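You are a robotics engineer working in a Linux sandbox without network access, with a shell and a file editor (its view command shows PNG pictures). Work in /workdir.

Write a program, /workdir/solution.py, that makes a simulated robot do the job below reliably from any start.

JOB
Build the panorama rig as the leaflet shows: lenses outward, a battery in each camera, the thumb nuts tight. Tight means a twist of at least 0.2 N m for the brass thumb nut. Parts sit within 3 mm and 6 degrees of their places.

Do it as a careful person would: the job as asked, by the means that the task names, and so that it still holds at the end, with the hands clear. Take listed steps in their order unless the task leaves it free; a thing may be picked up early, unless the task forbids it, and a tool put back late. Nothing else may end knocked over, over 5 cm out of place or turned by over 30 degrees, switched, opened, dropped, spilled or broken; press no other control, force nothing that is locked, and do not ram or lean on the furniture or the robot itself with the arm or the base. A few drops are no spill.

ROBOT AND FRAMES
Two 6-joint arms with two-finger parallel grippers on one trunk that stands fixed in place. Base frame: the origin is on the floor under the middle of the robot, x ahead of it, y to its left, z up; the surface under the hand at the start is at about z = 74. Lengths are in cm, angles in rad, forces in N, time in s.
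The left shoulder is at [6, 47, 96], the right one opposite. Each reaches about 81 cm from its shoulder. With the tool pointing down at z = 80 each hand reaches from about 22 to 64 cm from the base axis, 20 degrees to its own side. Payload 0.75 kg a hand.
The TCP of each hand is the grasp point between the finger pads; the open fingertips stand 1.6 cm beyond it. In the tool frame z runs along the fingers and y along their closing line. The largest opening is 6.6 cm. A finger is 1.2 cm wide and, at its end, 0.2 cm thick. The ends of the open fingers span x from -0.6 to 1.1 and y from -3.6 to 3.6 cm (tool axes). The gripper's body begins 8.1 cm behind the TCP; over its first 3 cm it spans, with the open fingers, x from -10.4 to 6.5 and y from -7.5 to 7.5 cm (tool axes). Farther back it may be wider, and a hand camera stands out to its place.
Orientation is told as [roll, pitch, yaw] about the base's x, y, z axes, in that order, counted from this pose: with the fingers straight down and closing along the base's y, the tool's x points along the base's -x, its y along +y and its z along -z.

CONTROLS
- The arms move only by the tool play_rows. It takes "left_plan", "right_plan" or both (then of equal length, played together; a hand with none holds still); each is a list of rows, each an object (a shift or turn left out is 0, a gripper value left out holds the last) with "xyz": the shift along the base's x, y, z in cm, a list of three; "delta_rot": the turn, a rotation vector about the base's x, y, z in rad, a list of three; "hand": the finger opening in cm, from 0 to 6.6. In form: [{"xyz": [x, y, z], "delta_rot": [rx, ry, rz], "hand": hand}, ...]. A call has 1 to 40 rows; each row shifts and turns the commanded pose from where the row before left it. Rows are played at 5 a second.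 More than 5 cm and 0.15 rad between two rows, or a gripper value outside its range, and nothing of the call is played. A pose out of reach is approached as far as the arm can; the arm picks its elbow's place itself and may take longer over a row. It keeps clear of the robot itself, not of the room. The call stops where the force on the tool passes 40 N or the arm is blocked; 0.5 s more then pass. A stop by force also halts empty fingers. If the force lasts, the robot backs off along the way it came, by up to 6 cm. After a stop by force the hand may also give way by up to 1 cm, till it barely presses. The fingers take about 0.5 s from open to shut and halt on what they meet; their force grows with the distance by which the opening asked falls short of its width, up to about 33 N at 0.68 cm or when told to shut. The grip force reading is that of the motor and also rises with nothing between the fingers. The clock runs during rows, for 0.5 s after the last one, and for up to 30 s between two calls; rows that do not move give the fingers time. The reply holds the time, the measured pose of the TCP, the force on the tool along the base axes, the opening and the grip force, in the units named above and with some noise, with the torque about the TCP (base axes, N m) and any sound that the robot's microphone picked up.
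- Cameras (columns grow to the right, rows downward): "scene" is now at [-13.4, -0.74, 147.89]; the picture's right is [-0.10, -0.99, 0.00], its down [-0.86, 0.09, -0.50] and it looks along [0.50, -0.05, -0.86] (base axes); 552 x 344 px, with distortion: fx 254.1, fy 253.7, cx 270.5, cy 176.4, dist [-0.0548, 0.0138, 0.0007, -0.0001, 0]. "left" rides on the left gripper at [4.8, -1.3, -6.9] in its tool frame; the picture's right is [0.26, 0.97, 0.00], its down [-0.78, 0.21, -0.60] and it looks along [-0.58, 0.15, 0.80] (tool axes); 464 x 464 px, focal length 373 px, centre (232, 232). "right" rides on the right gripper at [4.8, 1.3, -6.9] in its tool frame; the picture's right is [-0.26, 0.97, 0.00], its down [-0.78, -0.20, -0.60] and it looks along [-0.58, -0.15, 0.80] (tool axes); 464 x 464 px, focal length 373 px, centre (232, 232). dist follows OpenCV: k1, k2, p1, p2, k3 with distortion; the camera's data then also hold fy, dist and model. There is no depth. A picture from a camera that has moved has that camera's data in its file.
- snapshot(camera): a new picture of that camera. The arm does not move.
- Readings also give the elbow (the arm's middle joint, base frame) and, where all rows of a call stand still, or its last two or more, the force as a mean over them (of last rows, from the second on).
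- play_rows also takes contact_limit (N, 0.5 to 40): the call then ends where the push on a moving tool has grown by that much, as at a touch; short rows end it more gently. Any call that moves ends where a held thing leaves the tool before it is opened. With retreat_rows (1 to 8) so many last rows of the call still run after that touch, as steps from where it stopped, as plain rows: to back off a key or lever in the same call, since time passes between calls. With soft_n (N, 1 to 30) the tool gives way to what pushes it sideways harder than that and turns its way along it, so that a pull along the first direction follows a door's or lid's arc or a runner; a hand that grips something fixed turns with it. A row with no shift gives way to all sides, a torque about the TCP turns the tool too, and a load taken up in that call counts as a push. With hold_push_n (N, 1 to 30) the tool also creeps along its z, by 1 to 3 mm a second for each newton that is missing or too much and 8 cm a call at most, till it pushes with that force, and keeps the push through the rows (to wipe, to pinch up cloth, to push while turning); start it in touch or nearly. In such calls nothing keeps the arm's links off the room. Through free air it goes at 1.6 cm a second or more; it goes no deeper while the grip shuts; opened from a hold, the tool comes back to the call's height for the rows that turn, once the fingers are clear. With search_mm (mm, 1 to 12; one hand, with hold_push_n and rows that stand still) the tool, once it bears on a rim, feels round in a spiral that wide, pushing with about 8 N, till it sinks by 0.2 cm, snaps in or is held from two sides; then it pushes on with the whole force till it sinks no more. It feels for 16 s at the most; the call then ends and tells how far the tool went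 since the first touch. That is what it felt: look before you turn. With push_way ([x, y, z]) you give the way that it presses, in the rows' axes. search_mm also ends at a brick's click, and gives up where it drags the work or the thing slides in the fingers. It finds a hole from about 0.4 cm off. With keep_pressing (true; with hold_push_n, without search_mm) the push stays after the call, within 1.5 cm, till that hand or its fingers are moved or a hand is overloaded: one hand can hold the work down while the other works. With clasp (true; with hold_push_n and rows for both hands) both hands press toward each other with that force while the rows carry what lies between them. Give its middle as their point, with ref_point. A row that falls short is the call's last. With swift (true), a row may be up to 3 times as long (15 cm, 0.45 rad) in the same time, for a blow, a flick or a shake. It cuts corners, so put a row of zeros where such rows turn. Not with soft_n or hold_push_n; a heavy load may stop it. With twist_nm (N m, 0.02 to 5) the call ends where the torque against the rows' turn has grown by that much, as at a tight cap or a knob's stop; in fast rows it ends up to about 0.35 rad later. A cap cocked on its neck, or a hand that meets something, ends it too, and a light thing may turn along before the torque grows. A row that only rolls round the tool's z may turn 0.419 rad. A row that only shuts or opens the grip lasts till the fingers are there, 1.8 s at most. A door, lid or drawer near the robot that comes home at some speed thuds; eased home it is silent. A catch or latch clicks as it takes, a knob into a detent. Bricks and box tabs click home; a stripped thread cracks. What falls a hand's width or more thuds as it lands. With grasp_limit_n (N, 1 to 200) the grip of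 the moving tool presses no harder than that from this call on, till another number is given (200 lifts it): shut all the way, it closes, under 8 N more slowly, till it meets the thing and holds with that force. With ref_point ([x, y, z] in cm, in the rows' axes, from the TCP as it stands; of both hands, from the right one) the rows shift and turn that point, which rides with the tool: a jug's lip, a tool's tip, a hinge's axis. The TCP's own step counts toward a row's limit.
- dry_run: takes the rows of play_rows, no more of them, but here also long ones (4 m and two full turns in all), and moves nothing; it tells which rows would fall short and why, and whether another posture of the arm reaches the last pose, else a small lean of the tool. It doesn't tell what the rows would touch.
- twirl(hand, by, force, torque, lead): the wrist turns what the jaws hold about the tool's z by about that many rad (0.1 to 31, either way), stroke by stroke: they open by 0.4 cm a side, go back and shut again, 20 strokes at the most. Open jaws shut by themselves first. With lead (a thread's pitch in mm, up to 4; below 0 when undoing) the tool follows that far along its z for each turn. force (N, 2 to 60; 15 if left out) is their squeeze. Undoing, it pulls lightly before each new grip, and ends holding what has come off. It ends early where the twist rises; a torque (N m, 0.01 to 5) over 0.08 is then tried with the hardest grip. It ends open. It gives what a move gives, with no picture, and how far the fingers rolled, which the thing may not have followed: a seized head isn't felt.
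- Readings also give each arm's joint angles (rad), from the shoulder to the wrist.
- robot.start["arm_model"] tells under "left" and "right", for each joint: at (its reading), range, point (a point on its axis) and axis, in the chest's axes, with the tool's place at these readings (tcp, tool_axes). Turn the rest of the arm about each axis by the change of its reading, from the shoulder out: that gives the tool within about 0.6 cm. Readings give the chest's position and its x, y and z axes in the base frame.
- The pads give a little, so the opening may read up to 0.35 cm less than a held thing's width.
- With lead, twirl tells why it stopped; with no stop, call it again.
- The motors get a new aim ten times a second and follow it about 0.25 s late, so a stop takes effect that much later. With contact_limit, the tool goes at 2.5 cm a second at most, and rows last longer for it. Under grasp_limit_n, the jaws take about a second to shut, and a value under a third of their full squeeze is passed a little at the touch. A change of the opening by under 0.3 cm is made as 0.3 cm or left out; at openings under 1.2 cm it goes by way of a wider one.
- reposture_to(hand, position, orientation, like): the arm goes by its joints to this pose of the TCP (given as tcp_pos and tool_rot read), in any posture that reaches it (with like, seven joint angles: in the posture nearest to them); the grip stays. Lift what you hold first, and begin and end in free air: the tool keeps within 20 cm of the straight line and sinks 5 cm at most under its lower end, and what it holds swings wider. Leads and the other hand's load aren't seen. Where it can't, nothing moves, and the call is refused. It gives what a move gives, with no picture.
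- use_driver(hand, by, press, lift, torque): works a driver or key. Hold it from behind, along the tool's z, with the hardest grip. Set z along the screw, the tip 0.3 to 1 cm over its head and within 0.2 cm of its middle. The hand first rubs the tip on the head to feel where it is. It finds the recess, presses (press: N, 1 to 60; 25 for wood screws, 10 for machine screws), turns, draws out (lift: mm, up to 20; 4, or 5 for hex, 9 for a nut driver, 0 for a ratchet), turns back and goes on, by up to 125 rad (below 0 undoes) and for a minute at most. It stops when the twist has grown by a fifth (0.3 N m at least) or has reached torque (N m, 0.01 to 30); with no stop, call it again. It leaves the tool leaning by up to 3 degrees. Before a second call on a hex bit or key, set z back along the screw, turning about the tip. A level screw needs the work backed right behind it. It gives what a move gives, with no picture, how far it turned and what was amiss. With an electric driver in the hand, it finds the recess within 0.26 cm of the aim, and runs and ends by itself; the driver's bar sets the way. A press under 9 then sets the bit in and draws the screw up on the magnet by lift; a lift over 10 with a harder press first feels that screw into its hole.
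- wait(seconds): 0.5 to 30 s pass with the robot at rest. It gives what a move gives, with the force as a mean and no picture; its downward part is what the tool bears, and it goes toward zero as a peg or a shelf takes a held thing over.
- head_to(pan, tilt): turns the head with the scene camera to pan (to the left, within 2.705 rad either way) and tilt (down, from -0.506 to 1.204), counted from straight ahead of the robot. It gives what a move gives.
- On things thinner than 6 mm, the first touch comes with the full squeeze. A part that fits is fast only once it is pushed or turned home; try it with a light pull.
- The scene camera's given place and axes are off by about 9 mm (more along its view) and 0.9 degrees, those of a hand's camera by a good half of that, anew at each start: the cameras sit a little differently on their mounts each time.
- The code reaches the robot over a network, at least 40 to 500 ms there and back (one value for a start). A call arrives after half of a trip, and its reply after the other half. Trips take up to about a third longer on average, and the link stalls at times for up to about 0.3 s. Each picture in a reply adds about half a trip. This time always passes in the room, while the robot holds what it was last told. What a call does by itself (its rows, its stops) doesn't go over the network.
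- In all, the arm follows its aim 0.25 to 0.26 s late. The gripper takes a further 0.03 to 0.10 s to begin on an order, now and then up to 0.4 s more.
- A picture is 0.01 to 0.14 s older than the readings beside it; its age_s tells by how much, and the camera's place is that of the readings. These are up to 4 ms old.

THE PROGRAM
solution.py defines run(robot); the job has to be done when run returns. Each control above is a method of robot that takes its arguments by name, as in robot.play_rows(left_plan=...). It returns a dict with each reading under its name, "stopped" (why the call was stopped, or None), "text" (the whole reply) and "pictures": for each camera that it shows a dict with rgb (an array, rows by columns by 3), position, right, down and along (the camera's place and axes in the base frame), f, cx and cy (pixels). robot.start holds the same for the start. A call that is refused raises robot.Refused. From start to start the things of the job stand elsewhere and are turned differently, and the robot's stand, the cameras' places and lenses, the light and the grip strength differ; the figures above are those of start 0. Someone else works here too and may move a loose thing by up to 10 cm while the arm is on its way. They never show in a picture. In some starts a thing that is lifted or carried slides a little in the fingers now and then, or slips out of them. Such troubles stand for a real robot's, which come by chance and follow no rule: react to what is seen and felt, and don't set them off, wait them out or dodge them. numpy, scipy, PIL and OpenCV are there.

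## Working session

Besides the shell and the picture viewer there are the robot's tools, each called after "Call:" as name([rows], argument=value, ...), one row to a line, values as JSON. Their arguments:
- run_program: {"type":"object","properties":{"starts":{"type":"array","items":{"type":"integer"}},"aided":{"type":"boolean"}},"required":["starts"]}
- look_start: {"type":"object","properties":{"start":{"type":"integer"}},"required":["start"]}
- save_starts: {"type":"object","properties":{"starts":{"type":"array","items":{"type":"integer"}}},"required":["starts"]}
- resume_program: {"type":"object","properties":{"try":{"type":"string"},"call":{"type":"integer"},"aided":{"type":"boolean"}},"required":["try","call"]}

Start 0 reads:
time: 0.0
left_tcp_pos: [33.94, 9.73, 99.2]
left_tool_rot: [0.019, 0.014, -0.003]
left_ft_force: [-0.4, 0.7, -0.4]
left_torque: [-0.05, -0.02, 0.03]
left_opening: 6.61
left_grip_force: 0.1
left_joint angles: [0.929, 0.4, 0.0, 1.243, 0.0, 1.524, 0.923]
left_elbow: [16.3, 33.3, 121.29]
right_tcp_pos: [30.25, -18.26, 108.16]
right_tool_rot: [-0.014, 0.012, 0.004]
right_ft_force: [0.3, -0.7, -0.4]
right_torque: [0.02, -0.03, 0.02]
right_opening: 6.61
right_grip_force: 0.1
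right_joint angles: [0.869, 0.072, 0.0, 1.412, 0.0, 1.677, 0.864]
right_elbow: [11.2, -40.82, 125.49]
chest position: [-0.01, -0.0, 95.99]
chest axes: [[1.0, 0.0, 0.0], [0.0, 1.0, 0.0], [0.0, 0.0, 1.0]]
head pan, tilt: [-0.101, 1.042]
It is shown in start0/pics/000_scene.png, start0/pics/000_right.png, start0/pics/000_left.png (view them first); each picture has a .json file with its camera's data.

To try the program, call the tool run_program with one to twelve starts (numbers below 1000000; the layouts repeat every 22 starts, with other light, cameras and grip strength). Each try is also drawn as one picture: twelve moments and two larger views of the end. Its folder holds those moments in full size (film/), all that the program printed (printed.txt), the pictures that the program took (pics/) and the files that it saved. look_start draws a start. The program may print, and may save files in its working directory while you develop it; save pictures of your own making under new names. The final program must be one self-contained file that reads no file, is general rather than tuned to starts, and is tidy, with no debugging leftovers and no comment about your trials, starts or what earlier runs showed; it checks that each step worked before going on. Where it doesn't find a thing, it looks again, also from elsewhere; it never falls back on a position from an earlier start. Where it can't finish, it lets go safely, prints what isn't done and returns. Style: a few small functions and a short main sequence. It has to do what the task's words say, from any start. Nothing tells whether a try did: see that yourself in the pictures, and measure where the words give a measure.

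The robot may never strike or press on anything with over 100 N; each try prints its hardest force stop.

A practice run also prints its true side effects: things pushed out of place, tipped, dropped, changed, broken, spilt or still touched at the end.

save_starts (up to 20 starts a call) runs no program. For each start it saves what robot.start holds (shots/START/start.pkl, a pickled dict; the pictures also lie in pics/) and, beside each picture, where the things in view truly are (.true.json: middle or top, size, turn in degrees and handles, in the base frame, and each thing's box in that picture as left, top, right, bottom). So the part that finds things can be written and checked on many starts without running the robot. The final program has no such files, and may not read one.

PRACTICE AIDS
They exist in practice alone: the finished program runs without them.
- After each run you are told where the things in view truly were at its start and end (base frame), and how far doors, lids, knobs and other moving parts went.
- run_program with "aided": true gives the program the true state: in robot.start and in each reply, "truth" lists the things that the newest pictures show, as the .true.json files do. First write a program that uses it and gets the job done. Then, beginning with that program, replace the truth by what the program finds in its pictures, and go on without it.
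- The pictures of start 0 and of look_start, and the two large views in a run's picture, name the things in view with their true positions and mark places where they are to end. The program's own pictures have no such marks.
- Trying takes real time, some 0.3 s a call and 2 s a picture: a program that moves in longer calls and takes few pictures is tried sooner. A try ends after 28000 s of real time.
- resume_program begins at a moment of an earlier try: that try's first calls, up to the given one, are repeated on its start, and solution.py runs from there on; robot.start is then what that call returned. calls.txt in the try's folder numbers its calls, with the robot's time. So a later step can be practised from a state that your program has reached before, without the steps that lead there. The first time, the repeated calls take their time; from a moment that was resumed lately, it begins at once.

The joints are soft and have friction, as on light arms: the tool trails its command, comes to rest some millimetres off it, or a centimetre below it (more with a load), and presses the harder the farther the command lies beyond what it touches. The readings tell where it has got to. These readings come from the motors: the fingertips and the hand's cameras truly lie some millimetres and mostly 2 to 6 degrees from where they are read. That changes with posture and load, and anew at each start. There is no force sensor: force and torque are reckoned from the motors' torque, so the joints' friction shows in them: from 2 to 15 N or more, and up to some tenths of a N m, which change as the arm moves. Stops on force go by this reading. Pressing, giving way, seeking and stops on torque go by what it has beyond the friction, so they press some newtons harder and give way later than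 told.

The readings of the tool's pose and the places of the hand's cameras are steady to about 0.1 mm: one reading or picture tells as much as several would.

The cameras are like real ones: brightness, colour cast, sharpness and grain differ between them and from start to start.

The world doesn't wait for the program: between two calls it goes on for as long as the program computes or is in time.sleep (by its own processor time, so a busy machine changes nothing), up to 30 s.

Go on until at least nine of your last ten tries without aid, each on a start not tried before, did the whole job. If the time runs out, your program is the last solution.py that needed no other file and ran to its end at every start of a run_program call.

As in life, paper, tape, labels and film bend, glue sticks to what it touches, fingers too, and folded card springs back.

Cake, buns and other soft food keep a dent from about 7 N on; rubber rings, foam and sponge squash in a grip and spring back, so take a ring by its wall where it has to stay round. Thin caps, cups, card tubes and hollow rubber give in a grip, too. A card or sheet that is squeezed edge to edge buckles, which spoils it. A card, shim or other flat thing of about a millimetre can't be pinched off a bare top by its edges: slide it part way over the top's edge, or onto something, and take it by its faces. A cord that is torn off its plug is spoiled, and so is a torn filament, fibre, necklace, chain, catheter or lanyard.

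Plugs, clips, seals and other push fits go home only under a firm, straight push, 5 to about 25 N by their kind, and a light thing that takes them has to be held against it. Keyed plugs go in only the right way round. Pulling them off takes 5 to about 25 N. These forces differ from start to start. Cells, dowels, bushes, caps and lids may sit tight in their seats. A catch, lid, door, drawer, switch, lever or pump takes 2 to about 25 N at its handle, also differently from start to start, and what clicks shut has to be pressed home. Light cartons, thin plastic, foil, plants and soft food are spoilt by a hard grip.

```bash
cd /workdir; ls -laR . | head -50; cat start0/pics/*.json; nproc; free -g; python3 -V; pip list 2>/dev/null
```

```text
.:
total 16
drwxr-xr-x  4 agent agent 4096 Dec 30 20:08 .
drwxr-xr-x 22 root  root  4096 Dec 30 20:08 ..
drwxr-xr-x  2 agent agent 4096 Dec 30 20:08 pics
drwxr-xr-x  3 agent agent 4096 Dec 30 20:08 start0

./pics:
total 8
drwxr-xr-x 2 agent agent 4096 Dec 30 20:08 .
drwxr-xr-x 4 agent agent 4096 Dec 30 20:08 ..

./start0:
total 12
drwxr-xr-x 3 agent agent 4096 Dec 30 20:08 .
drwxr-xr-x 4 agent agent 4096 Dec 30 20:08 ..
drwxr-xr-x 2 agent agent 4096 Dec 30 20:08 pics

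./start0/pics:
total 904
drwxr-xr-x 2 agent agent   4096 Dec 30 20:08 .
drwxr-xr-x 3 agent agent   4096 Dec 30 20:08 ..
-rw-r--r-- 1 agent agent    194 Jan  1  1970 000_left.json
-rw-r--r-- 1 agent agent 302034 Jan  1  1970 000_left.png
-rw-r--r-- 1 agent agent    199 Jan  1  1970 000_right.json
-rw-r--r-- 1 agent agent 327512 Jan  1  1970 000_right.png
-rw-r--r-- 1 agent agent    276 Jan  1  1970 000_scene.json
-rw-r--r-- 1 agent agent 272844 Jan  1  1970 000_scene.png
{"position": [29.28, 8.28, 106.17], "right": [-0.2515, 0.9676, 0.0237], "down": [0.785, 0.1896, 0.5897], "along": [0.5661, 0.1669, -0.8073], "f": 372.7, "cx": 232.0, "cy": 232.0, "age_s": 0.043}{"position": [25.59, -16.99, 115.21], "right": [0.2529, 0.9674, -0.0154], "down": [0.7838, -0.1954, 0.5895], "along": [0.5672, -0.1612, -0.8077], "f": 372.7, "cx": 232.0, "cy": 232.0, "age_s": 0.027}{"position": [-13.4, -0.74, 147.89], "right": [-0.1004, -0.9949, 0.0], "down": [-0.8589, 0.0867, -0.5048], "along": [0.5022, -0.0507, -0.8632], "f": 254.1, "cx": 270.5, "cy": 176.4, "fy": 253.7, "dist": [-0.0548, 0.0138, 0.0007, -0.0001, 0], "model": "radial", "age_s": 0.042}2
               total        used        free      shared  buff/cache   available
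Mem:               3           0           3           0           0           3
Swap:              0           0           0
Python 3.13.15
```

View /workdir/start0/pics/000_scene.png

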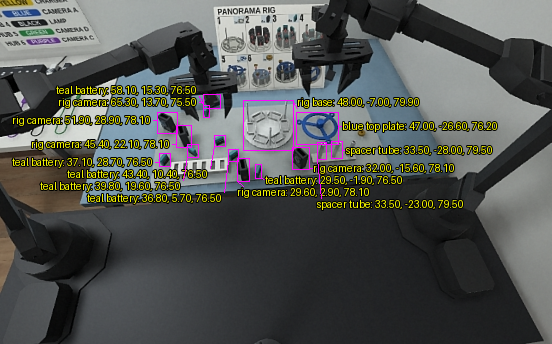

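View /workdir/start0/pics/000_right.png

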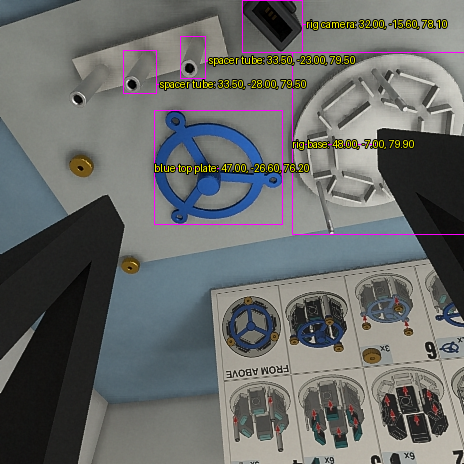

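View /workdir/start0/pics/000_left.png

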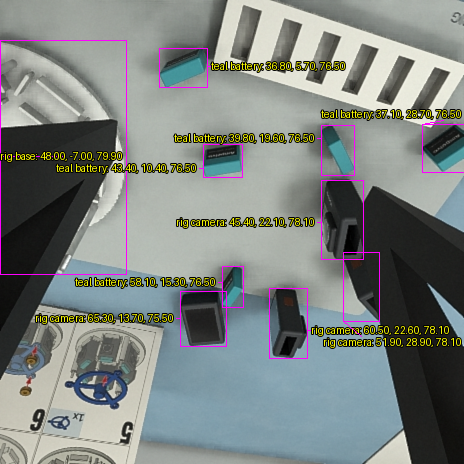

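Call:
save_starts(starts=[0,1,2,3,4,5,6,7,8,9,10,11,12,13,14,15,16,17,18,19])

```text
shots/0: start.pkl, pics/000_scene.true.json, pics/000_right.true.json, pics/000_left.true.json
shots/1: start.pkl, pics/000_scene.true.json, pics/000_right.true.json, pics/000_left.true.json
shots/2: start.pkl, pics/000_scene.true.json, pics/000_right.true.json, pics/000_left.true.json
shots/3: start.pkl, pics/000_scene.true.json, pics/000_right.true.json, pics/000_left.true.json
shots/4: start.pkl, pics/000_scene.true.json, pics/000_right.true.json, pics/000_left.true.json
shots/5: start.pkl, pics/000_scene.true.json, pics/000_right.true.json, pics/000_left.true.json
shots/6: start.pkl, pics/000_scene.true.json, pics/000_right.true.json, pics/000_left.true.json
shots/7: start.pkl, pics/000_scene.true.json, pics/000_right.true.json, pics/000_left.true.json
shots/8: start.pkl, pics/000_scene.true.json, pics/000_right.true.json, pics/000_left.true.json
shots/9: start.pkl, pics/000_scene.true.json, pics/000_right.true.json, pics/000_left.true.json
shots/10: start.pkl, pics/000_scene.true.json, pics/000_right.true.json, pics/000_left.true.json
shots/11: start.pkl, pics/000_scene.true.json, pics/000_right.true.json, pics/000_left.true.json
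shots/12: start.pkl, pics/000_scene.true.json, pics/000_right.true.json, pics/000_left.true.json
shots/13: start.pkl, pics/000_scene.true.json, pics/000_right.true.json, pics/000_left.true.json
shots/14: start.pkl, pics/000_scene.true.json, pics/000_right.true.json, pics/000_left.true.json
shots/15: start.pkl, pics/000_scene.true.json, pics/000_right.true.json, pics/000_left.true.json
shots/16: start.pkl, pics/000_scene.true.json, pics/000_right.true.json, pics/000_left.true.json
shots/17: start.pkl, pics/000_scene.true.json, pics/000_right.true.json, pics/000_left.true.json
shots/18: start.pkl, pics/000_scene.true.json, pics/000_right.true.json, pics/000_left.true.json
shots/19: start.pkl, pics/000_scene.true.json, pics/000_right.true.json, pics/000_left.true.json
```

Call:
look_start(start=1)

```text
time: 0.0
left_tcp_pos: [36.84, 19.83, 102.64]
left_tool_rot: [0.014, 0.016, -0.002]
left_ft_force: [0.3, -0.2, 0.6]
left_torque: [0.01, -0.01, -0.02]
left_opening: 6.6
left_grip_force: 0.0
left_joint angles: [0.723, 0.192, 0.0, 1.436, 0.002, 1.536, 0.719]
left_elbow: [14.71, 39.39, 124.29]
right_tcp_pos: [34.02, -9.09, 101.01]
right_tool_rot: [-0.018, 0.014, 0.007]
right_ft_force: [-0.5, 0.3, 0.8]
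right_torque: [-0.04, -0.01, -0.05]
right_opening: 6.6
right_grip_force: 0.1
right_joint angles: [0.934, 0.417, 0.0, 1.155, 0.002, 1.592, 0.927]
right_elbow: [16.5, -32.9, 121.02]
chest position: [-0.0, 0.01, 96.0]
chest axes: [[1.0, 0.0, 0.0], [0.0, 1.0, 0.0], [0.0, 0.0, 1.0]]
head pan, tilt: [0.028, 0.749]
pictures: runs/002_start1/pics/000_scene.png, runs/002_start1/pics/000_right.png, runs/002_start1/pics/000_left.png
```

```bash
cd /workdir; cat shots/0/pics/*.true.json; ls shots/0/pics; python3 -c "
import pickle
d=pickle.load(open('shots/0/start.pkl','rb'))
for k,v in d.items():
    if k=='pictures':
        for kk,vv in v.items(): print(kk,{a:(b if a!='rgb' else b.shape) for a,b in vv.items()})
    else: print(k,repr(v))
"; python3 -c "
import numpy, scipy, cv2, PIL; print(numpy.__version__, scipy.__version__, cv2.__version__, PIL.__version__)
import importlib
for m in ['matplotlib','torch','sklearn','mujoco','numba','skimage']:
    try: importlib.import_module(m); print(m,'ok')
    except Exception as e: print(m,'no')
"; which gcc g++ cc
```

```text
{"time_s": 0.0, "things": [{"name": "rig base", "centre": [48.0, -7.0, 79.9], "size": [18.2, 18.2, 10.3], "yaw": -90.0, "tilt": 0, "foot_top_z": [74.8, 85.1], "box": [0, 40, 126, 274]}, {"name": "rig camera", "centre": [45.4, 22.1, 78.1], "size": [4.6, 3.1, 6.6], "yaw": 17.0, "tilt": 0, "foot_top_z": [74.8, 81.4], "box": [321, 180, 363, 259]}, {"name": "teal battery", "centre": [43.4, 10.4, 76.5], "size": [3.2, 1.1, 3.4], "yaw": 116.0, "tilt": 0, "foot_top_z": [74.8, 78.2], "box": [203, 144, 242, 177]}, {"name": "rig camera", "centre": [60.5, 22.6, 78.1], "size": [4.6, 3.1, 6.6], "yaw": -173.0, "tilt": 0, "foot_top_z": [74.8, 81.4], "box": [269, 288, 307, 358]}, {"name": "teal battery", "centre": [37.1, 28.7, 76.5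], "size": [3.2, 1.1, 3.4], "yaw": 150.0, "tilt": 0, "foot_top_z": [74.8, 78.2], "box": [422, 124, 464, 172]}, {"name": "rig camera", "centre": [32.0, -15.6, 78.1], "size": [4.6, 3.1, 6.6], "yaw": -147.0, "tilt": 0, "foot_top_z": [74.8, 81.4]}, {"name": "teal battery", "centre": [39.8, 19.6, 76.5], "size": [3.2, 1.1, 3.4], "yaw": 48.0, "tilt": 0, "foot_top_z": [74.8, 78.2], "box": [321, 125, 354, 175]}, {"name": "rig camera", "centre": [51.9, 28.9, 78.1], "size": [4.6, 3.1, 6.6], "yaw": -124.0, "tilt": 0, "foot_top_z": [74.8, 81.4], "box": [343, 252, 379, 321]}, {"name": "teal battery", "centre": [29.5, -1.9, 76.5], "size": [3.2, 1.1, 3.4], "yaw": 156.0, "tilt": 0, "foot_top_z": [74.8, 78.2]}, {"name": "rig camera", "centre": [65.3, 13.7, 75.5], "size": [4.6, 3.1, 6.6], "yaw": 113.0, "tilt": 80, "foot_top_z": [73.4, 77.6], "box": [180, 291, 226, 346]}, {"name": "teal battery", "centre": [58.1, 15.3, 76.5], "size": [3.2, 1.1, 3.4], "yaw": 169.0, "tilt": 0, "foot_top_z": [74.8, 78.2], "box": [222, 266, 243, 307]}, {"name": "rig camera", "centre": [29.6, 2.9, 78.1], "size": [4.6, 3.1, 6.6], "yaw": -173.0, "tilt": 0, "foot_top_z": [74.8, 81.4]}, {"name": "teal battery", "centre": [36.8, 5.7, 76.5], "size": [3.2, 1.1, 3.4], "yaw": 126.0, "tilt": 0, "foot_top_z": [74.8, 78.2], "box": [159, 48, 207, 87]}, {"name": "blue top plate", "centre": [47.0, -26.6, 76.2], "size": [15.6, 15.6, 2.8], "yaw": -78.0, "tilt": 0, "foot_top_z": [74.8, 77.5]}, {"name": "spacer tube", "centre": [33.5, -23.0, 79.5], "size": [1.4, 1.4, 7.5], "yaw": -90.0, "tilt": 0, "foot_top_z": [75.8, 83.3]}, {"name": "spacer tube", "centre": [33.5, -28.0, 79.5], "size": [1.4, 1.4, 7.5], "yaw": -90.0, "tilt": 0, "foot_top_z": [75.8, 83.3]}]}{"time_s": 0.0, "things": [{"name": "rig base", "centre": [48.0, -7.0, 79.9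], "size": [18.2, 18.2, 10.3], "yaw": -90.0, "tilt": 0, "foot_top_z": [74.8, 85.1], "box": [292, 52, 464, 234]}, {"name": "rig camera", "centre": [45.4, 22.1, 78.1], "size": [4.6, 3.1, 6.6], "yaw": 17.0, "tilt": 0, "foot_top_z": [74.8, 81.4]}, {"name": "teal battery", "centre": [43.4, 10.4, 76.5], "size": [3.2, 1.1, 3.4], "yaw": 116.0, "tilt": 0, "foot_top_z": [74.8, 78.2]}, {"name": "rig camera", "centre": [60.5, 22.6, 78.1], "size": [4.6, 3.1, 6.6], "yaw": -173.0, "tilt": 0, "foot_top_z": [74.8, 81.4]}, {"name": "teal battery", "centre": [37.1, 28.7, 76.5], "size": [3.2, 1.1, 3.4], "yaw": 150.0, "tilt": 0, "foot_top_z": [74.8, 78.2]}, {"name": "rig camera", "centre": [32.0, -15.6, 78.1], "size": [4.6, 3.1, 6.6], "yaw": -147.0, "tilt": 0, "foot_top_z": [74.8, 81.4], "box": [242, 0, 302, 52]}, {"name": "teal battery", "centre": [39.8, 19.6, 76.5], "size": [3.2, 1.1, 3.4], "yaw": 48.0, "tilt": 0, "foot_top_z": [74.8, 78.2]}, {"name": "rig camera", "centre": [51.9, 28.9, 78.1], "size": [4.6, 3.1, 6.6], "yaw": -124.0, "tilt": 0, "foot_top_z": [74.8, 81.4]}, {"name": "teal battery", "centre": [29.5, -1.9, 76.5], "size": [3.2, 1.1, 3.4], "yaw": 156.0, "tilt": 0, "foot_top_z": [74.8, 78.2]}, {"name": "rig camera", "centre": [65.3, 13.7, 75.5], "size": [4.6, 3.1, 6.6], "yaw": 113.0, "tilt": 80, "foot_top_z": [73.4, 77.6]}, {"name": "teal battery", "centre": [58.1, 15.3, 76.5], "size": [3.2, 1.1, 3.4], "yaw": 169.0, "tilt": 0, "foot_top_z": [74.8, 78.2]}, {"name": "rig camera", "centre": [29.6, 2.9, 78.1], "size": [4.6, 3.1, 6.6], "yaw": -173.0, "tilt": 0, "foot_top_z": [74.8, 81.4]}, {"name": "teal battery", "centre": [36.8, 5.7, 76.5], "size": [3.2, 1.1, 3.4], "yaw": 126.0, "tilt": 0, "foot_top_z": [74.8, 78.2]}, {"name": "blue top plate", "centre": [47.0, -26.6, 76.2], "size":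 [15.6, 15.6, 2.8], "yaw": -78.0, "tilt": 0, "foot_top_z": [74.8, 77.5], "box": [154, 110, 282, 224]}, {"name": "spacer tube", "centre": [33.5, -23.0, 79.5], "size": [1.4, 1.4, 7.5], "yaw": -90.0, "tilt": 0, "foot_top_z": [75.8, 83.3], "box": [180, 36, 205, 78]}, {"name": "spacer tube", "centre": [33.5, -28.0, 79.5], "size": [1.4, 1.4, 7.5], "yaw": -90.0, "tilt": 0, "foot_top_z": [75.8, 83.3], "box": [123, 50, 156, 93]}]}{"time_s": 0.0, "things": [{"name": "rig base", "centre": [48.0, -7.0, 79.9], "size": [18.2, 18.2, 10.3], "yaw": -90.0, "tilt": 0, "foot_top_z": [74.8, 85.1], "box": [243, 100, 293, 150]}, {"name": "rig camera", "centre": [45.4, 22.1, 78.1], "size": [4.6, 3.1, 6.6], "yaw": 17.0, "tilt": 0, "foot_top_z": [74.8, 81.4], "box": [176, 125, 191, 147]}, {"name": "teal battery", "centre": [43.4, 10.4, 76.5], "size": [3.2, 1.1, 3.4], "yaw": 116.0, "tilt": 0, "foot_top_z": [74.8, 78.2], "box": [214, 135, 225, 146]}, {"name": "rig camera", "centre": [60.5, 22.6, 78.1], "size": [4.6, 3.1, 6.6], "yaw": -173.0, "tilt": 0, "foot_top_z": [74.8, 81.4]}, {"name": "teal battery", "centre": [37.1, 28.7, 76.5], "size": [3.2, 1.1, 3.4], "yaw": 150.0, "tilt": 0, "foot_top_z": [74.8, 78.2], "box": [159, 153, 170, 166]}, {"name": "rig camera", "centre": [32.0, -15.6, 78.1], "size": [4.6, 3.1, 6.6], "yaw": -147.0, "tilt": 0, "foot_top_z": [74.8, 81.4], "box": [292, 147, 309, 169]}, {"name": "teal battery", "centre": [39.8, 19.6, 76.5], "size": [3.2, 1.1, 3.4], "yaw": 48.0, "tilt": 0, "foot_top_z": [74.8, 78.2], "box": [187, 144, 198, 157]}, {"name": "rig camera", "centre": [51.9, 28.9, 78.1], "size": [4.6, 3.1, 6.6], "yaw": -124.0, "tilt": 0, "foot_top_z": [74.8, 81.4], "box": [157, 112, 177, 133]}, {"name": "teal battery", "centre": [29.5, -1.9, 76.5], "size": [3.2, 1.1, 3.4], "yaw":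 156.0, "tilt": 0, "foot_top_z": [74.8, 78.2], "box": [255, 164, 261, 178]}, {"name": "rig camera", "centre": [65.3, 13.7, 75.5], "size": [4.6, 3.1, 6.6], "yaw": 113.0, "tilt": 80, "foot_top_z": [73.4, 77.6], "box": [203, 94, 220, 108]}, {"name": "teal battery", "centre": [58.1, 15.3, 76.5], "size": [3.2, 1.1, 3.4], "yaw": 169.0, "tilt": 0, "foot_top_z": [74.8, 78.2], "box": [203, 105, 209, 117]}, {"name": "rig camera", "centre": [29.6, 2.9, 78.1], "size": [4.6, 3.1, 6.6], "yaw": -173.0, "tilt": 0, "foot_top_z": [74.8, 81.4], "box": [237, 158, 249, 181]}, {"name": "teal battery", "centre": [36.8, 5.7, 76.5], "size": [3.2, 1.1, 3.4], "yaw": 126.0, "tilt": 0, "foot_top_z": [74.8, 78.2], "box": [228, 149, 238, 161]}, {"name": "blue top plate", "centre": [47.0, -26.6, 76.2], "size": [15.6, 15.6, 2.8], "yaw": -78.0, "tilt": 0, "foot_top_z": [74.8, 77.5], "box": [296, 112, 338, 144]}, {"name": "spacer tube", "centre": [33.5, -23.0, 79.5], "size": [1.4, 1.4, 7.5], "yaw": -90.0, "tilt": 0, "foot_top_z": [75.8, 83.3], "box": [317, 142, 326, 159]}, {"name": "spacer tube", "centre": [33.5, -28.0, 79.5], "size": [1.4, 1.4, 7.5], "yaw": -90.0, "tilt": 0, "foot_top_z": [75.8, 83.3], "box": [331, 141, 342, 158]}]}000_left.json
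000_left.png
000_left.true.json
000_right.json
000_right.png
000_right.true.json
000_scene.json
000_scene.png
000_scene.true.json
stopped None
text 'time: 0.0\nleft_tcp_pos: [33.94, 9.73, 99.2]\nleft_tool_rot: [0.019, 0.014, -0.003]\nleft_ft_force: [-0.4, 0.7, -0.4]\nleft_torque: [-0.05, -0.02, 0.03]\nleft_opening: 6.61\nleft_grip_force: 0.1\nleft_joint angles: [0.929, 0.4, 0.0, 1.243, 0.0, 1.524, 0.923]\nleft_elbow: [16.3, 33.3, 121.29]\nright_tcp_pos: [30.25, -18.26, 108.16]\nright_tool_rot: [-0.014, 0.012, 0.004]\nright_ft_force: [0.3, -0.7, -0.4]\nright_torque: [0.02, -0.03, 0.02]\nright_opening: 6.61\nright_grip_force: 0.1\nright_joint angles: [0.869, 0.072, 0.0, 1.412, 0.0, 1.677, 0.864]\nright_elbow: [11.2, -40.82, 125.49]\nchest position: [-0.01, -0.0, 95.99]\nchest axes: [[1.0, 0.0, 0.0], [0.0, 1.0, 0.0], [0.0, 0.0, 1.0]]\nhead pan, tilt: [-0.101, 1.042]'
time 0.0
left_tcp_pos [33.94, 9.73, 99.2]
left_tool_rot [0.019, 0.014, -0.003]
left_ft_force [-0.4, 0.7, -0.4]
left_torque [-0.05, -0.02, 0.03]
left_opening 6.61
left_grip_force 0.1
left_joint angles [0.929, 0.4, 0.0, 1.243, 0.0, 1.524, 0.923]
left_elbow [16.3, 33.3, 121.29]
right_tcp_pos [30.25, -18.26, 108.16]
right_tool_rot [-0.014, 0.012, 0.004]
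right_ft_force [0.3, -0.7, -0.4]
right_torque [0.02, -0.03, 0.02]
right_opening 6.61
right_grip_force 0.1
right_joint angles [0.869, 0.072, 0.0, 1.412, 0.0, 1.677, 0.864]
right_elbow [11.2, -40.82, 125.49]
chest position [-0.01, -0.0, 95.99]
chest axes [[1.0, 0.0, 0.0], [0.0, 1.0, 0.0], [0.0, 0.0, 1.0]]
head pan, tilt [-0.101, 1.042]
scene {'position': array([-13.4 ,  -0.74, 147.89]), 'right': array([-0.1004, -0.9949,  0.    ]), 'down': array([-0.8589,  0.0867, -0.5048]), 'along': array([ 0.5022, -0.0507, -0.8632]), 'f': 254.1, 'cx': 270.5, 'cy': 176.4, 'fy': 253.7, 'dist': array([-0.0548,  0.0138,  0.0007, -0.0001,  0.    ]), 'model': 'radial', 'age_s': 0.042, 'rgb': (344, 552, 3)}
right {'position': array([ 25.59, -16.99, 115.21]), 'right': array([ 0.2529,  0.9674, -0.0154]), 'down': array([ 0.7838, -0.1954,  0.5895]), 'along': array([ 0.5672, -0.1612, -0.8077]), 'f': 372.7, 'cx': 232.0, 'cy': 232.0, 'age_s': 0.027, 'rgb': (464, 464, 3)}
left {'position': array([ 29.28,   8.28, 106.17]), 'right': array([-0.2515,  0.9676,  0.0237]), 'down': array([0.785 , 0.1896, 0.5897]), 'along': array([ 0.5661,  0.1669, -0.8073]), 'f': 372.7, 'cx': 232.0, 'cy': 232.0, 'age_s': 0.043, 'rgb': (464, 464, 3)}
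arm_model {'left': {'at': [0.92782, 0.39898, 0.0, 1.24355, 0.0, 1.52332, 0.92345], 'range': [[-3.05433, 3.05433], [-1.81514, 1.22173], [0.0, 0.0], [0.03491, 3.10669], [-3.05433, 3.05433], [-1.8326, 2.19911], [-3.05433, 3.05433]], 'point': [[6.0, 47.0, -4.8], [6.0, 47.0, 0.0], [6.0, 47.0, 0.0], [16.28, 33.28, 25.33], [28.24, 17.31, 23.9], [34.22, 9.33, 23.18], [34.07, 9.53, 12.71]], 'axis': [[0.0, 0.0, -1.0], [0.8004, 0.5995, 0.0], [0.0, 0.0, 0.0], [0.8004, 0.5995, 0.0], [-0.598, 0.7983, 0.0716], [0.8004, 0.5995, 0.0001], [0.0144, -0.0194, 0.9997]], 'slides': [False, False, False, False, False, False, False], 'tcp': [33.94, 9.72, 3.21], 'tool_axes': [[-0.9999, 0.0035, 0.0137], [0.0038, 0.9998, 0.0193], [-0.0136, 0.0194, -0.9997]]}, 'right': {'at': [0.86935, 0.07156, 0.0, 1.41197, 0.0007, 1.67726, 0.86464], 'range': [[-3.05433, 3.05433], [-1.81514, 1.22173], [0.0, 0.0], [0.03491, 3.10669], [-3.05433, 3.05433], [-1.8326, 2.19911], [-3.05433, 3.05433]], 'point': [[6.0, -47.0, -4.81], [6.0, -47.0, 0.0], [6.0, -47.0, 0.0], [11.22, -40.82, 29.5], [24.07, -25.6, 31.24], [30.5, -17.99, 32.11], [30.37, -18.14, 21.64]], 'axis': [[0.0, 0.0, 1.0], [-0.764, 0.6453, 0.0], [0.0, 0.0, 0.0], [-0.764, 0.6453, 0.0], [0.6428, 0.7611, 0.0872], [-0.764, 0.6452, 0.0007], [-0.0128, -0.0142, -0.9998]], 'slides': [False, False, False, False, False, False, False], 'tcp': [30.25, -18.27, 12.14], 'tool_axes': [[-0.9999, -0.004, 0.0121], [-0.0041, 0.9999, -0.0141], [-0.012, -0.0142, -0.9998]]}}
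2.3.5 1.16.1 4.12.0 12.3.0
matplotlib no
torch no
sklearn no
mujoco ok
numba no
skimage nowhich: no gcc in (/usr/local/sbin:/usr/local/bin:/usr/sbin:/usr/bin:/sbin:/bin)
which: no g++ in (/usr/local/sbin:/usr/local/bin:/usr/sbin:/usr/bin:/sbin:/bin)
which: no cc in (/usr/local/sbin:/usr/local/bin:/usr/sbin:/usr/bin:/sbin:/bin)
```

View /workdir/runs/002_start1/pics/000_scene.png

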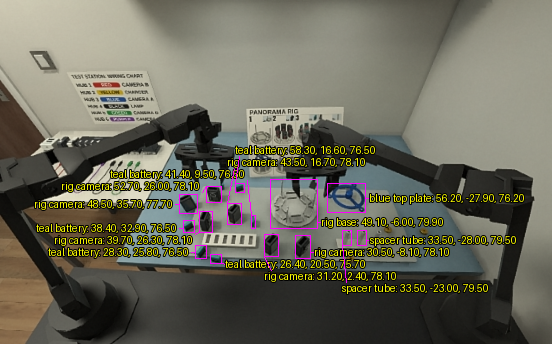

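```bash
cd /workdir; mkdir -p dev view; cat > dev/lay.py <<'E'
import json,sys,pickle
for s in range(20):
    t=json.load(open(f'shots/{s}/pics/000_scene.true.json'))['things']
    print('==',s, len(t))
    for k in ['rig base','rig camera','teal battery','blue top plate','spacer tube']:
        print('  ',k[:12],' '.join('(%.0f,%.0f,%.1f y%.0f t%.0f)'%(*x['centre'],x['yaw'],x['tilt']) for x in t if x['name']==k))
    print('  ',[ (x['name'],x['centre'],x['size']) for x in t if x['name'] not in ['rig base','rig camera','teal battery','blue top plate','spacer tube']])
E
python3 dev/lay.py
```

```text
== 0 16
   rig base (48,-7,79.9 y-90 t0)
   rig camera (45,22,78.1 y17 t0) (60,23,78.1 y-173 t0) (32,-16,78.1 y-147 t0) (52,29,78.1 y-124 t0) (65,14,75.5 y113 t80) (30,3,78.1 y-173 t0)
   teal battery (43,10,76.5 y116 t0) (37,29,76.5 y150 t0) (40,20,76.5 y48 t0) (30,-2,76.5 y156 t0) (58,15,76.5 y169 t0) (37,6,76.5 y126 t0)
   blue top pla (47,-27,76.2 y-78 t0)
   spacer tube (34,-23,79.5 y-90 t0) (34,-28,79.5 y-90 t0)
   []
== 1 16
   rig base (49,-6,79.9 y8 t0)
   rig camera (40,26,78.1 y-8 t0) (48,36,77.7 y120 t10) (30,-8,78.1 y-40 t0) (53,26,78.1 y-98 t0) (44,17,78.1 y152 t0) (31,2,78.1 y144 t0)
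   teal battery (26,20,75.7 y-100 t0) (60,24,76.5 y-166 t0) (41,10,76.5 y3 t0) (28,26,76.5 y-26 t0) (38,33,76.5 y133 t0) (58,17,76.5 y116 t0)
   blue top pla (56,-28,76.2 y-179 t0)
   spacer tube (34,-23,79.5 y-90 t0) (34,-28,79.5 y-90 t0)
   []
== 2 16
   rig base (53,-7,79.9 y-90 t0)
   rig camera (47,28,78.1 y-118 t0) (61,39,77.3 y85 t0) (51,11,78.1 y101 t0) (57,27,78.1 y-54 t0) (60,20,78.1 y155 t0) (65,8,78.1 y-167 t0)
   teal battery (69,18,75.6 y-8 t90) (35,-4,76.5 y-147 t0) (36,33,76.5 y-10 t0) (31,28,75.7 y92 t0) (44,13,76.5 y-135 t0) (56,12,76.5 y-172 t0)
   blue top pla (65,-46,76.2 y117 t0)
   spacer tube (38,-23,79.5 y-90 t0) (38,-28,79.5 y-90 t0)
   []
== 3 16
   rig base (54,-1,79.9 y-87 t0)
   rig camera (52,31,78.1 y96 t0) (65,17,78.1 y176 t0) (44,38,78.1 y102 t0) (57,32,78.1 y-95 t0) (37,4,78.1 y67 t0) (58,25,78.1 y-29 t0)
   teal battery (64,24,76.5 y118 t0) (45,18,76.5 y176 t0) (36,11,76.5 y-26 t0) (68,31,74.5 y109 t90) (44,12,76.5 y96 t0) (56,38,76.5 y-166 t0)
   blue top pla (56,-22,76.2 y-12 t0)
   spacer tube (41,-18,79.5 y-87 t0) (41,-23,79.5 y-87 t0)
   []
== 4 16
   rig base (53,-9,79.9 y-92 t0)
   rig camera (49,26,78.1 y-103 t0) (66,24,78.1 y-23 t0) (38,-6,78.1 y-5 t0) (56,23,78.1 y-171 t0) (57,11,78.1 y-47 t0) (63,35,76.3 y163 t90)
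   teal battery (42,33,74.5 y18 t90) (64,14,76.5 y-85 t0) (55,3,76.5 y51 t0) (54,29,76.5 y17 t0) (37,-1,76.5 y-63 t0) (30,-16,76.1 y172 t18)
   blue top pla (59,-33,76.2 y-6 t0)
   spacer tube (38,-25,79.5 y-92 t0) (38,-30,79.5 y-92 t0)
   []
== 5 16
   rig base (52,-7,79.9 y-90 t0)
   rig camera (45,28,78.1 y-178 t0) (57,36,77.7 y86 t12) (34,35,77.8 y-83 t19) (57,26,78.1 y-98 t0) (64,30,78.1 y-160 t0) (56,10,78.1 y175 t0)
   teal battery (39,30,76.5 y-89 t0) (49,10,76.5 y-94 t0) (50,32,76.5 y155 t0) (55,4,76.5 y-21 t0) (47,18,76.5 y39 t0) (36,-4,76.5 y67 t0)
   blue top pla (52,-30,76.2 y-70 t0)
   spacer tube (38,-23,79.5 y-90 t0) (38,-28,79.5 y-90 t0)
   []
== 6 16
   rig base (56,-1,79.9 y-15 t0)
   rig camera (45,32,78.1 y61 t0) (51,44,77.3 y-147 t0) (47,19,78.1 y123 t0) (55,26,78.1 y-170 t0) (38,7,78.1 y-168 t0) (65,20,78.1 y68 t0)
   teal battery (31,30,75.7 y82 t0) (39,38,76.5 y-126 t0) (36,0,76.5 y12 t0) (33,14,76.5 y82 t0) (38,-6,76.5 y-118 t0) (59,20,76.5 y-34 t0)
   blue top pla (54,-25,76.2 y-70 t0)
   spacer tube (38,-18,79.5 y-90 t0) (38,-23,79.5 y-90 t0)
   []
== 7 16
   rig base (53,-12,79.9 y-90 t0)
   rig camera (46,19,78.1 y-170 t0) (54,9,78.1 y171 t0) (68,24,77.7 y-176 t12) (58,24,78.1 y-27 t0) (44,25,78.1 y54 t0) (62,5,78.1 y104 t0)
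   teal battery (44,2,76.5 y-82 t0) (38,-10,76.5 y138 t0) (34,-4,76.5 y-2 t0) (59,30,75.7 y-151 t0) (51,30,75.7 y-169 t0) (33,12,76.5 y-69 t0)
   blue top pla (54,-35,76.2 y-70 t0)
   spacer tube (38,-28,79.5 y-90 t0) (38,-33,79.5 y-90 t0)
   []
== 8 16
   rig base (53,-2,79.9 y-90 t0)
   rig camera (44,36,78.1 y179 t0) (57,13,78.1 y-123 t0) (34,36,78.1 y-95 t0) (52,31,78.1 y-82 t0) (62,22,78.1 y-74 t0) (60,37,78.1 y-164 t0)
   teal battery (45,23,76.5 y-44 t0) (65,14,76.5 y-27 t0) (66,33,75.7 y-95 t0) (33,-2,76.5 y-58 t0) (31,29,75.7 y81 t0) (37,-5,76.5 y42 t0)
   blue top pla (54,-25,76.2 y-70 t0)
   spacer tube (38,-18,79.5 y-90 t0) (38,-23,79.5 y-90 t0)
   []
== 9 16
   rig base (54,-12,79.9 y-89 t0)
   rig camera (51,18,78.1 y57 t0) (54,30,77.8 y101 t16) (69,13,75.5 y-86 t90) (58,22,78.1 y-97 t0) (63,28,78.1 y-89 t0) (59,9,78.1 y95 t0)
   teal battery (37,23,76.5 y151 t0) (49,7,76.5 y140 t0) (44,26,76.5 y-70 t0) (43,11,76.5 y-176 t0) (31,20,76.1 y-178 t20) (69,20,74.5 y-123 t90)
   blue top pla (54,-34,76.2 y-69 t0)
   spacer tube (39,-28,79.5 y-89 t0) (39,-33,79.5 y-89 t0)
   []
== 10 16
   rig base (47,-2,79.9 y-90 t0)
   rig camera (42,30,78.1 y-126 t0) (27,8,78.1 y-93 t0) (68,34,77.3 y116 t0) (52,31,78.1 y-98 t0) (54,38,78.1 y-10 t0) (47,14,78.1 y171 t0)
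   teal battery (27,34,76.5 y-94 t0) (34,38,76.5 y-134 t0) (39,18,76.5 y40 t0) (58,28,76.5 y44 t0) (44,20,76.5 y-57 t0) (42,38,76.5 y-42 t0)
   blue top pla (48,-25,76.2 y-70 t0)
   spacer tube (33,-18,79.5 y-90 t0) (33,-23,79.5 y-90 t0)
   []
== 11 16
   rig base (53,-0,79.9 y-90 t0)
   rig camera (47,34,78.1 y44 t0) (64,15,78.1 y93 t0) (52,44,75.5 y-136 t80) (58,33,78.1 y-98 t0) (47,18,78.1 y111 t0) (35,2,78.1 y19 t0)
   teal battery (34,10,76.5 y51 t0) (34,18,76.5 y83 t0) (68,25,74.5 y-105 t90) (37,35,76.5 y-56 t0) (34,27,76.5 y43 t0) (65,24,76.5 y22 t0)
   blue top pla (55,-22,76.2 y21 t0)
   spacer tube (38,-16,79.5 y-90 t0) (38,-21,79.5 y-90 t0)
   []
== 12 16
   rig base (53,-2,79.9 y-90 t0)
   rig camera (50,31,78.1 y-84 t0) (51,19,78.1 y79 t0) (50,43,75.5 y169 t80) (57,29,78.1 y0 t0) (57,16,78.1 y-73 t0) (42,36,78.1 y13 t0)
   teal battery (64,16,76.5 y-25 t0) (33,28,76.5 y-78 t0) (60,41,75.6 y-6 t90) (39,-9,76.5 y-148 t0) (31,-7,76.1 y160 t17) (40,8,76.5 y25 t0)
   blue top pla (54,-25,76.2 y-70 t0)
   spacer tube (38,-18,79.5 y-90 t0) (38,-23,79.5 y-90 t0)
   []
== 13 16
   rig base (54,0,79.9 y-91 t0)
   rig camera (48,32,78.1 y129 t0) (32,19,77.3 y88 t0) (63,24,78.1 y-81 t0) (58,34,78.1 y102 t0) (65,34,78.1 y-12 t0) (56,42,77.7 y-83 t13)
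   teal battery (34,31,76.5 y-152 t0) (46,21,76.5 y49 t0) (64,42,76.1 y-112 t19) (30,1,74.5 y54 t90) (50,38,76.5 y31 t0) (31,10,74.5 y-90 t90)
   blue top pla (54,-22,76.2 y-71 t0)
   spacer tube (39,-15,79.5 y-91 t0) (39,-20,79.5 y-91 t0)
   []
== 14 16
   rig base (50,-5,79.9 y89 t0)
   rig camera (42,27,78.1 y165 t0) (60,23,78.1 y-7 t0) (29,38,75.5 y-148 t80) (53,26,78.1 y-98 t0) (30,4,78.1 y4 t0) (55,35,77.7 y-124 t14)
   teal battery (44,15,76.5 y50 t0) (41,19,76.5 y-3 t0) (29,-11,76.5 y-36 t0) (29,-6,76.5 y40 t0) (35,-17,76.5 y-23 t0) (64,19,74.5 y-66 t90)
   blue top pla (54,-28,76.2 y88 t0)
   spacer tube (34,-23,79.5 y-90 t0) (34,-28,79.5 y-90 t0)
   []
== 15 16
   rig base (48,-7,79.9 y-90 t0)
   rig camera (45,26,78.1 y-84 t0) (55,17,78.1 y-103 t0) (34,-15,78.1 y43 t0) (53,26,78.1 y-98 t0) (45,35,77.7 y98 t14) (29,-3,78.1 y-90 t0)
   teal battery (29,27,76.5 y83 t0) (39,35,75.7 y14 t0) (29,-9,76.5 y176 t0) (62,6,75.7 y145 t0) (49,20,76.5 y29 t0) (27,-19,75.7 y87 t0)
   blue top pla (54,-37,76.2 y-102 t0)
   spacer tube (34,-23,79.5 y-90 t0) (34,-28,79.5 y-90 t0)
   []
== 16 16
   rig base (55,-4,79.9 y-176 t0)
   rig camera (49,34,78.1 y-127 t0) (57,40,77.8 y61 t14) (54,10,78.1 y-7 t0) (58,31,78.1 y-98 t0) (75,22,77.3 y-111 t0) (62,11,78.1 y-144 t0)
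   teal battery (39,35,76.5 y67 t0) (49,21,76.5 y-8 t0) (33,36,76.5 y-41 t0) (31,28,75.7 y-98 t0) (51,16,76.5 y6 t0) (34,13,76.5 y-103 t0)
   blue top pla (55,-26,76.2 y88 t0)
   spacer tube (38,-18,79.5 y-90 t0) (38,-23,79.5 y-90 t0)
   []
== 17 16
   rig base (53,0,79.9 y-88 t0)
   rig camera (46,31,78.1 y143 t0) (58,19,78.1 y97 t0) (39,11,78.1 y-174 t0) (57,33,78.1 y-96 t0) (51,19,78.1 y-14 t0) (46,44,75.5 y45 t90)
   teal battery (61,39,76.5 y121 t0) (64,25,76.5 y-29 t0) (39,35,76.5 y-158 t0) (32,-5,76.1 y-169 t19) (64,31,76.5 y121 t0) (36,2,76.5 y-8 t0)
   blue top pla (56,-21,76.2 y72 t0)
   spacer tube (40,-16,79.5 y-88 t0) (40,-21,79.5 y-88 t0)
   []
== 18 16
   rig base (48,-6,79.9 y-89 t0)
   rig camera (46,30,78.1 y43 t0) (27,3,77.9 y28 t16) (44,12,78.1 y114 t0) (53,27,78.1 y-97 t0) (36,5,78.1 y-176 t0) (65,30,75.5 y-110 t90)
   teal battery (39,14,76.5 y-74 t0) (58,21,76.5 y-160 t0) (29,14,76.5 y-82 t0) (58,16,76.5 y-113 t0) (34,-9,76.5 y173 t0) (29,30,76.5 y-178 t0)
   blue top pla (49,-29,76.2 y-69 t0)
   spacer tube (34,-22,79.5 y-89 t0) (34,-27,79.5 y-89 t0)
   []
== 19 16
   rig base (49,-6,79.9 y-90 t0)
   rig camera (50,29,78.1 y-16 t0) (49,40,77.3 y-69 t0) (56,23,78.1 y142 t0) (41,24,78.1 y94 t0) (29,32,78.1 y-1 t0) (34,-8,78.1 y162 t0)
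   teal battery (56,16,76.5 y52 t0) (64,10,75.0 y118 t104) (61,31,76.5 y-88 t0) (47,18,76.5 y100 t0) (52,11,76.5 y40 t0) (30,-16,76.5 y-101 t0)
   blue top pla (53,-27,76.2 y93 t0)
   spacer tube (34,-22,79.5 y-90 t0) (34,-27,79.5 y-90 t0)
   []
```

```bash
cd /workdir; cat > dev/mont.py <<'E'
import sys,cv2,numpy as np
def mont(files,out,cols=3,scale=1.0,crop=None,label=True):
    ims=[]
    for f in files:
        im=cv2.imread(f) if isinstance(f,str) else f
        if crop: im=im[crop[1]:crop[3],crop[0]:crop[2]]
        im=cv2.resize(im,None,fx=scale,fy=scale,interpolation=cv2.INTER_CUBIC)
        if label and isinstance(f,str): cv2.putText(im,f[-28:],(3,14),0,0.45,(0,255,255),1)
        ims.append(im)
    h=max(i.shape[0] for i in ims); w=max(i.shape[1] for i in ims)
    rows=(len(ims)+cols-1)//cols
    M=np.zeros((rows*h,cols*w,3),np.uint8)
    for k,i in enumerate(ims): M[k//cols*h:k//cols*h+i.shape[0],k%cols*w:k%cols*w+i.shape[1]]=i
    cv2.imwrite(out,M)
if __name__=='__main__':
    mont(sys.argv[4:],sys.argv[1],int(sys.argv[2]),float(sys.argv[3]))
E
python3 dev/mont.py view/a.png 2 2 shots/0/pics/000_left.png shots/0/pics/000_right.png; python3 dev/mont.py view/b.png 3 1.1 shots/{0,1,2,3,4,5,6,7,8}/pics/000_scene.png
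```

```text
(no output)
```

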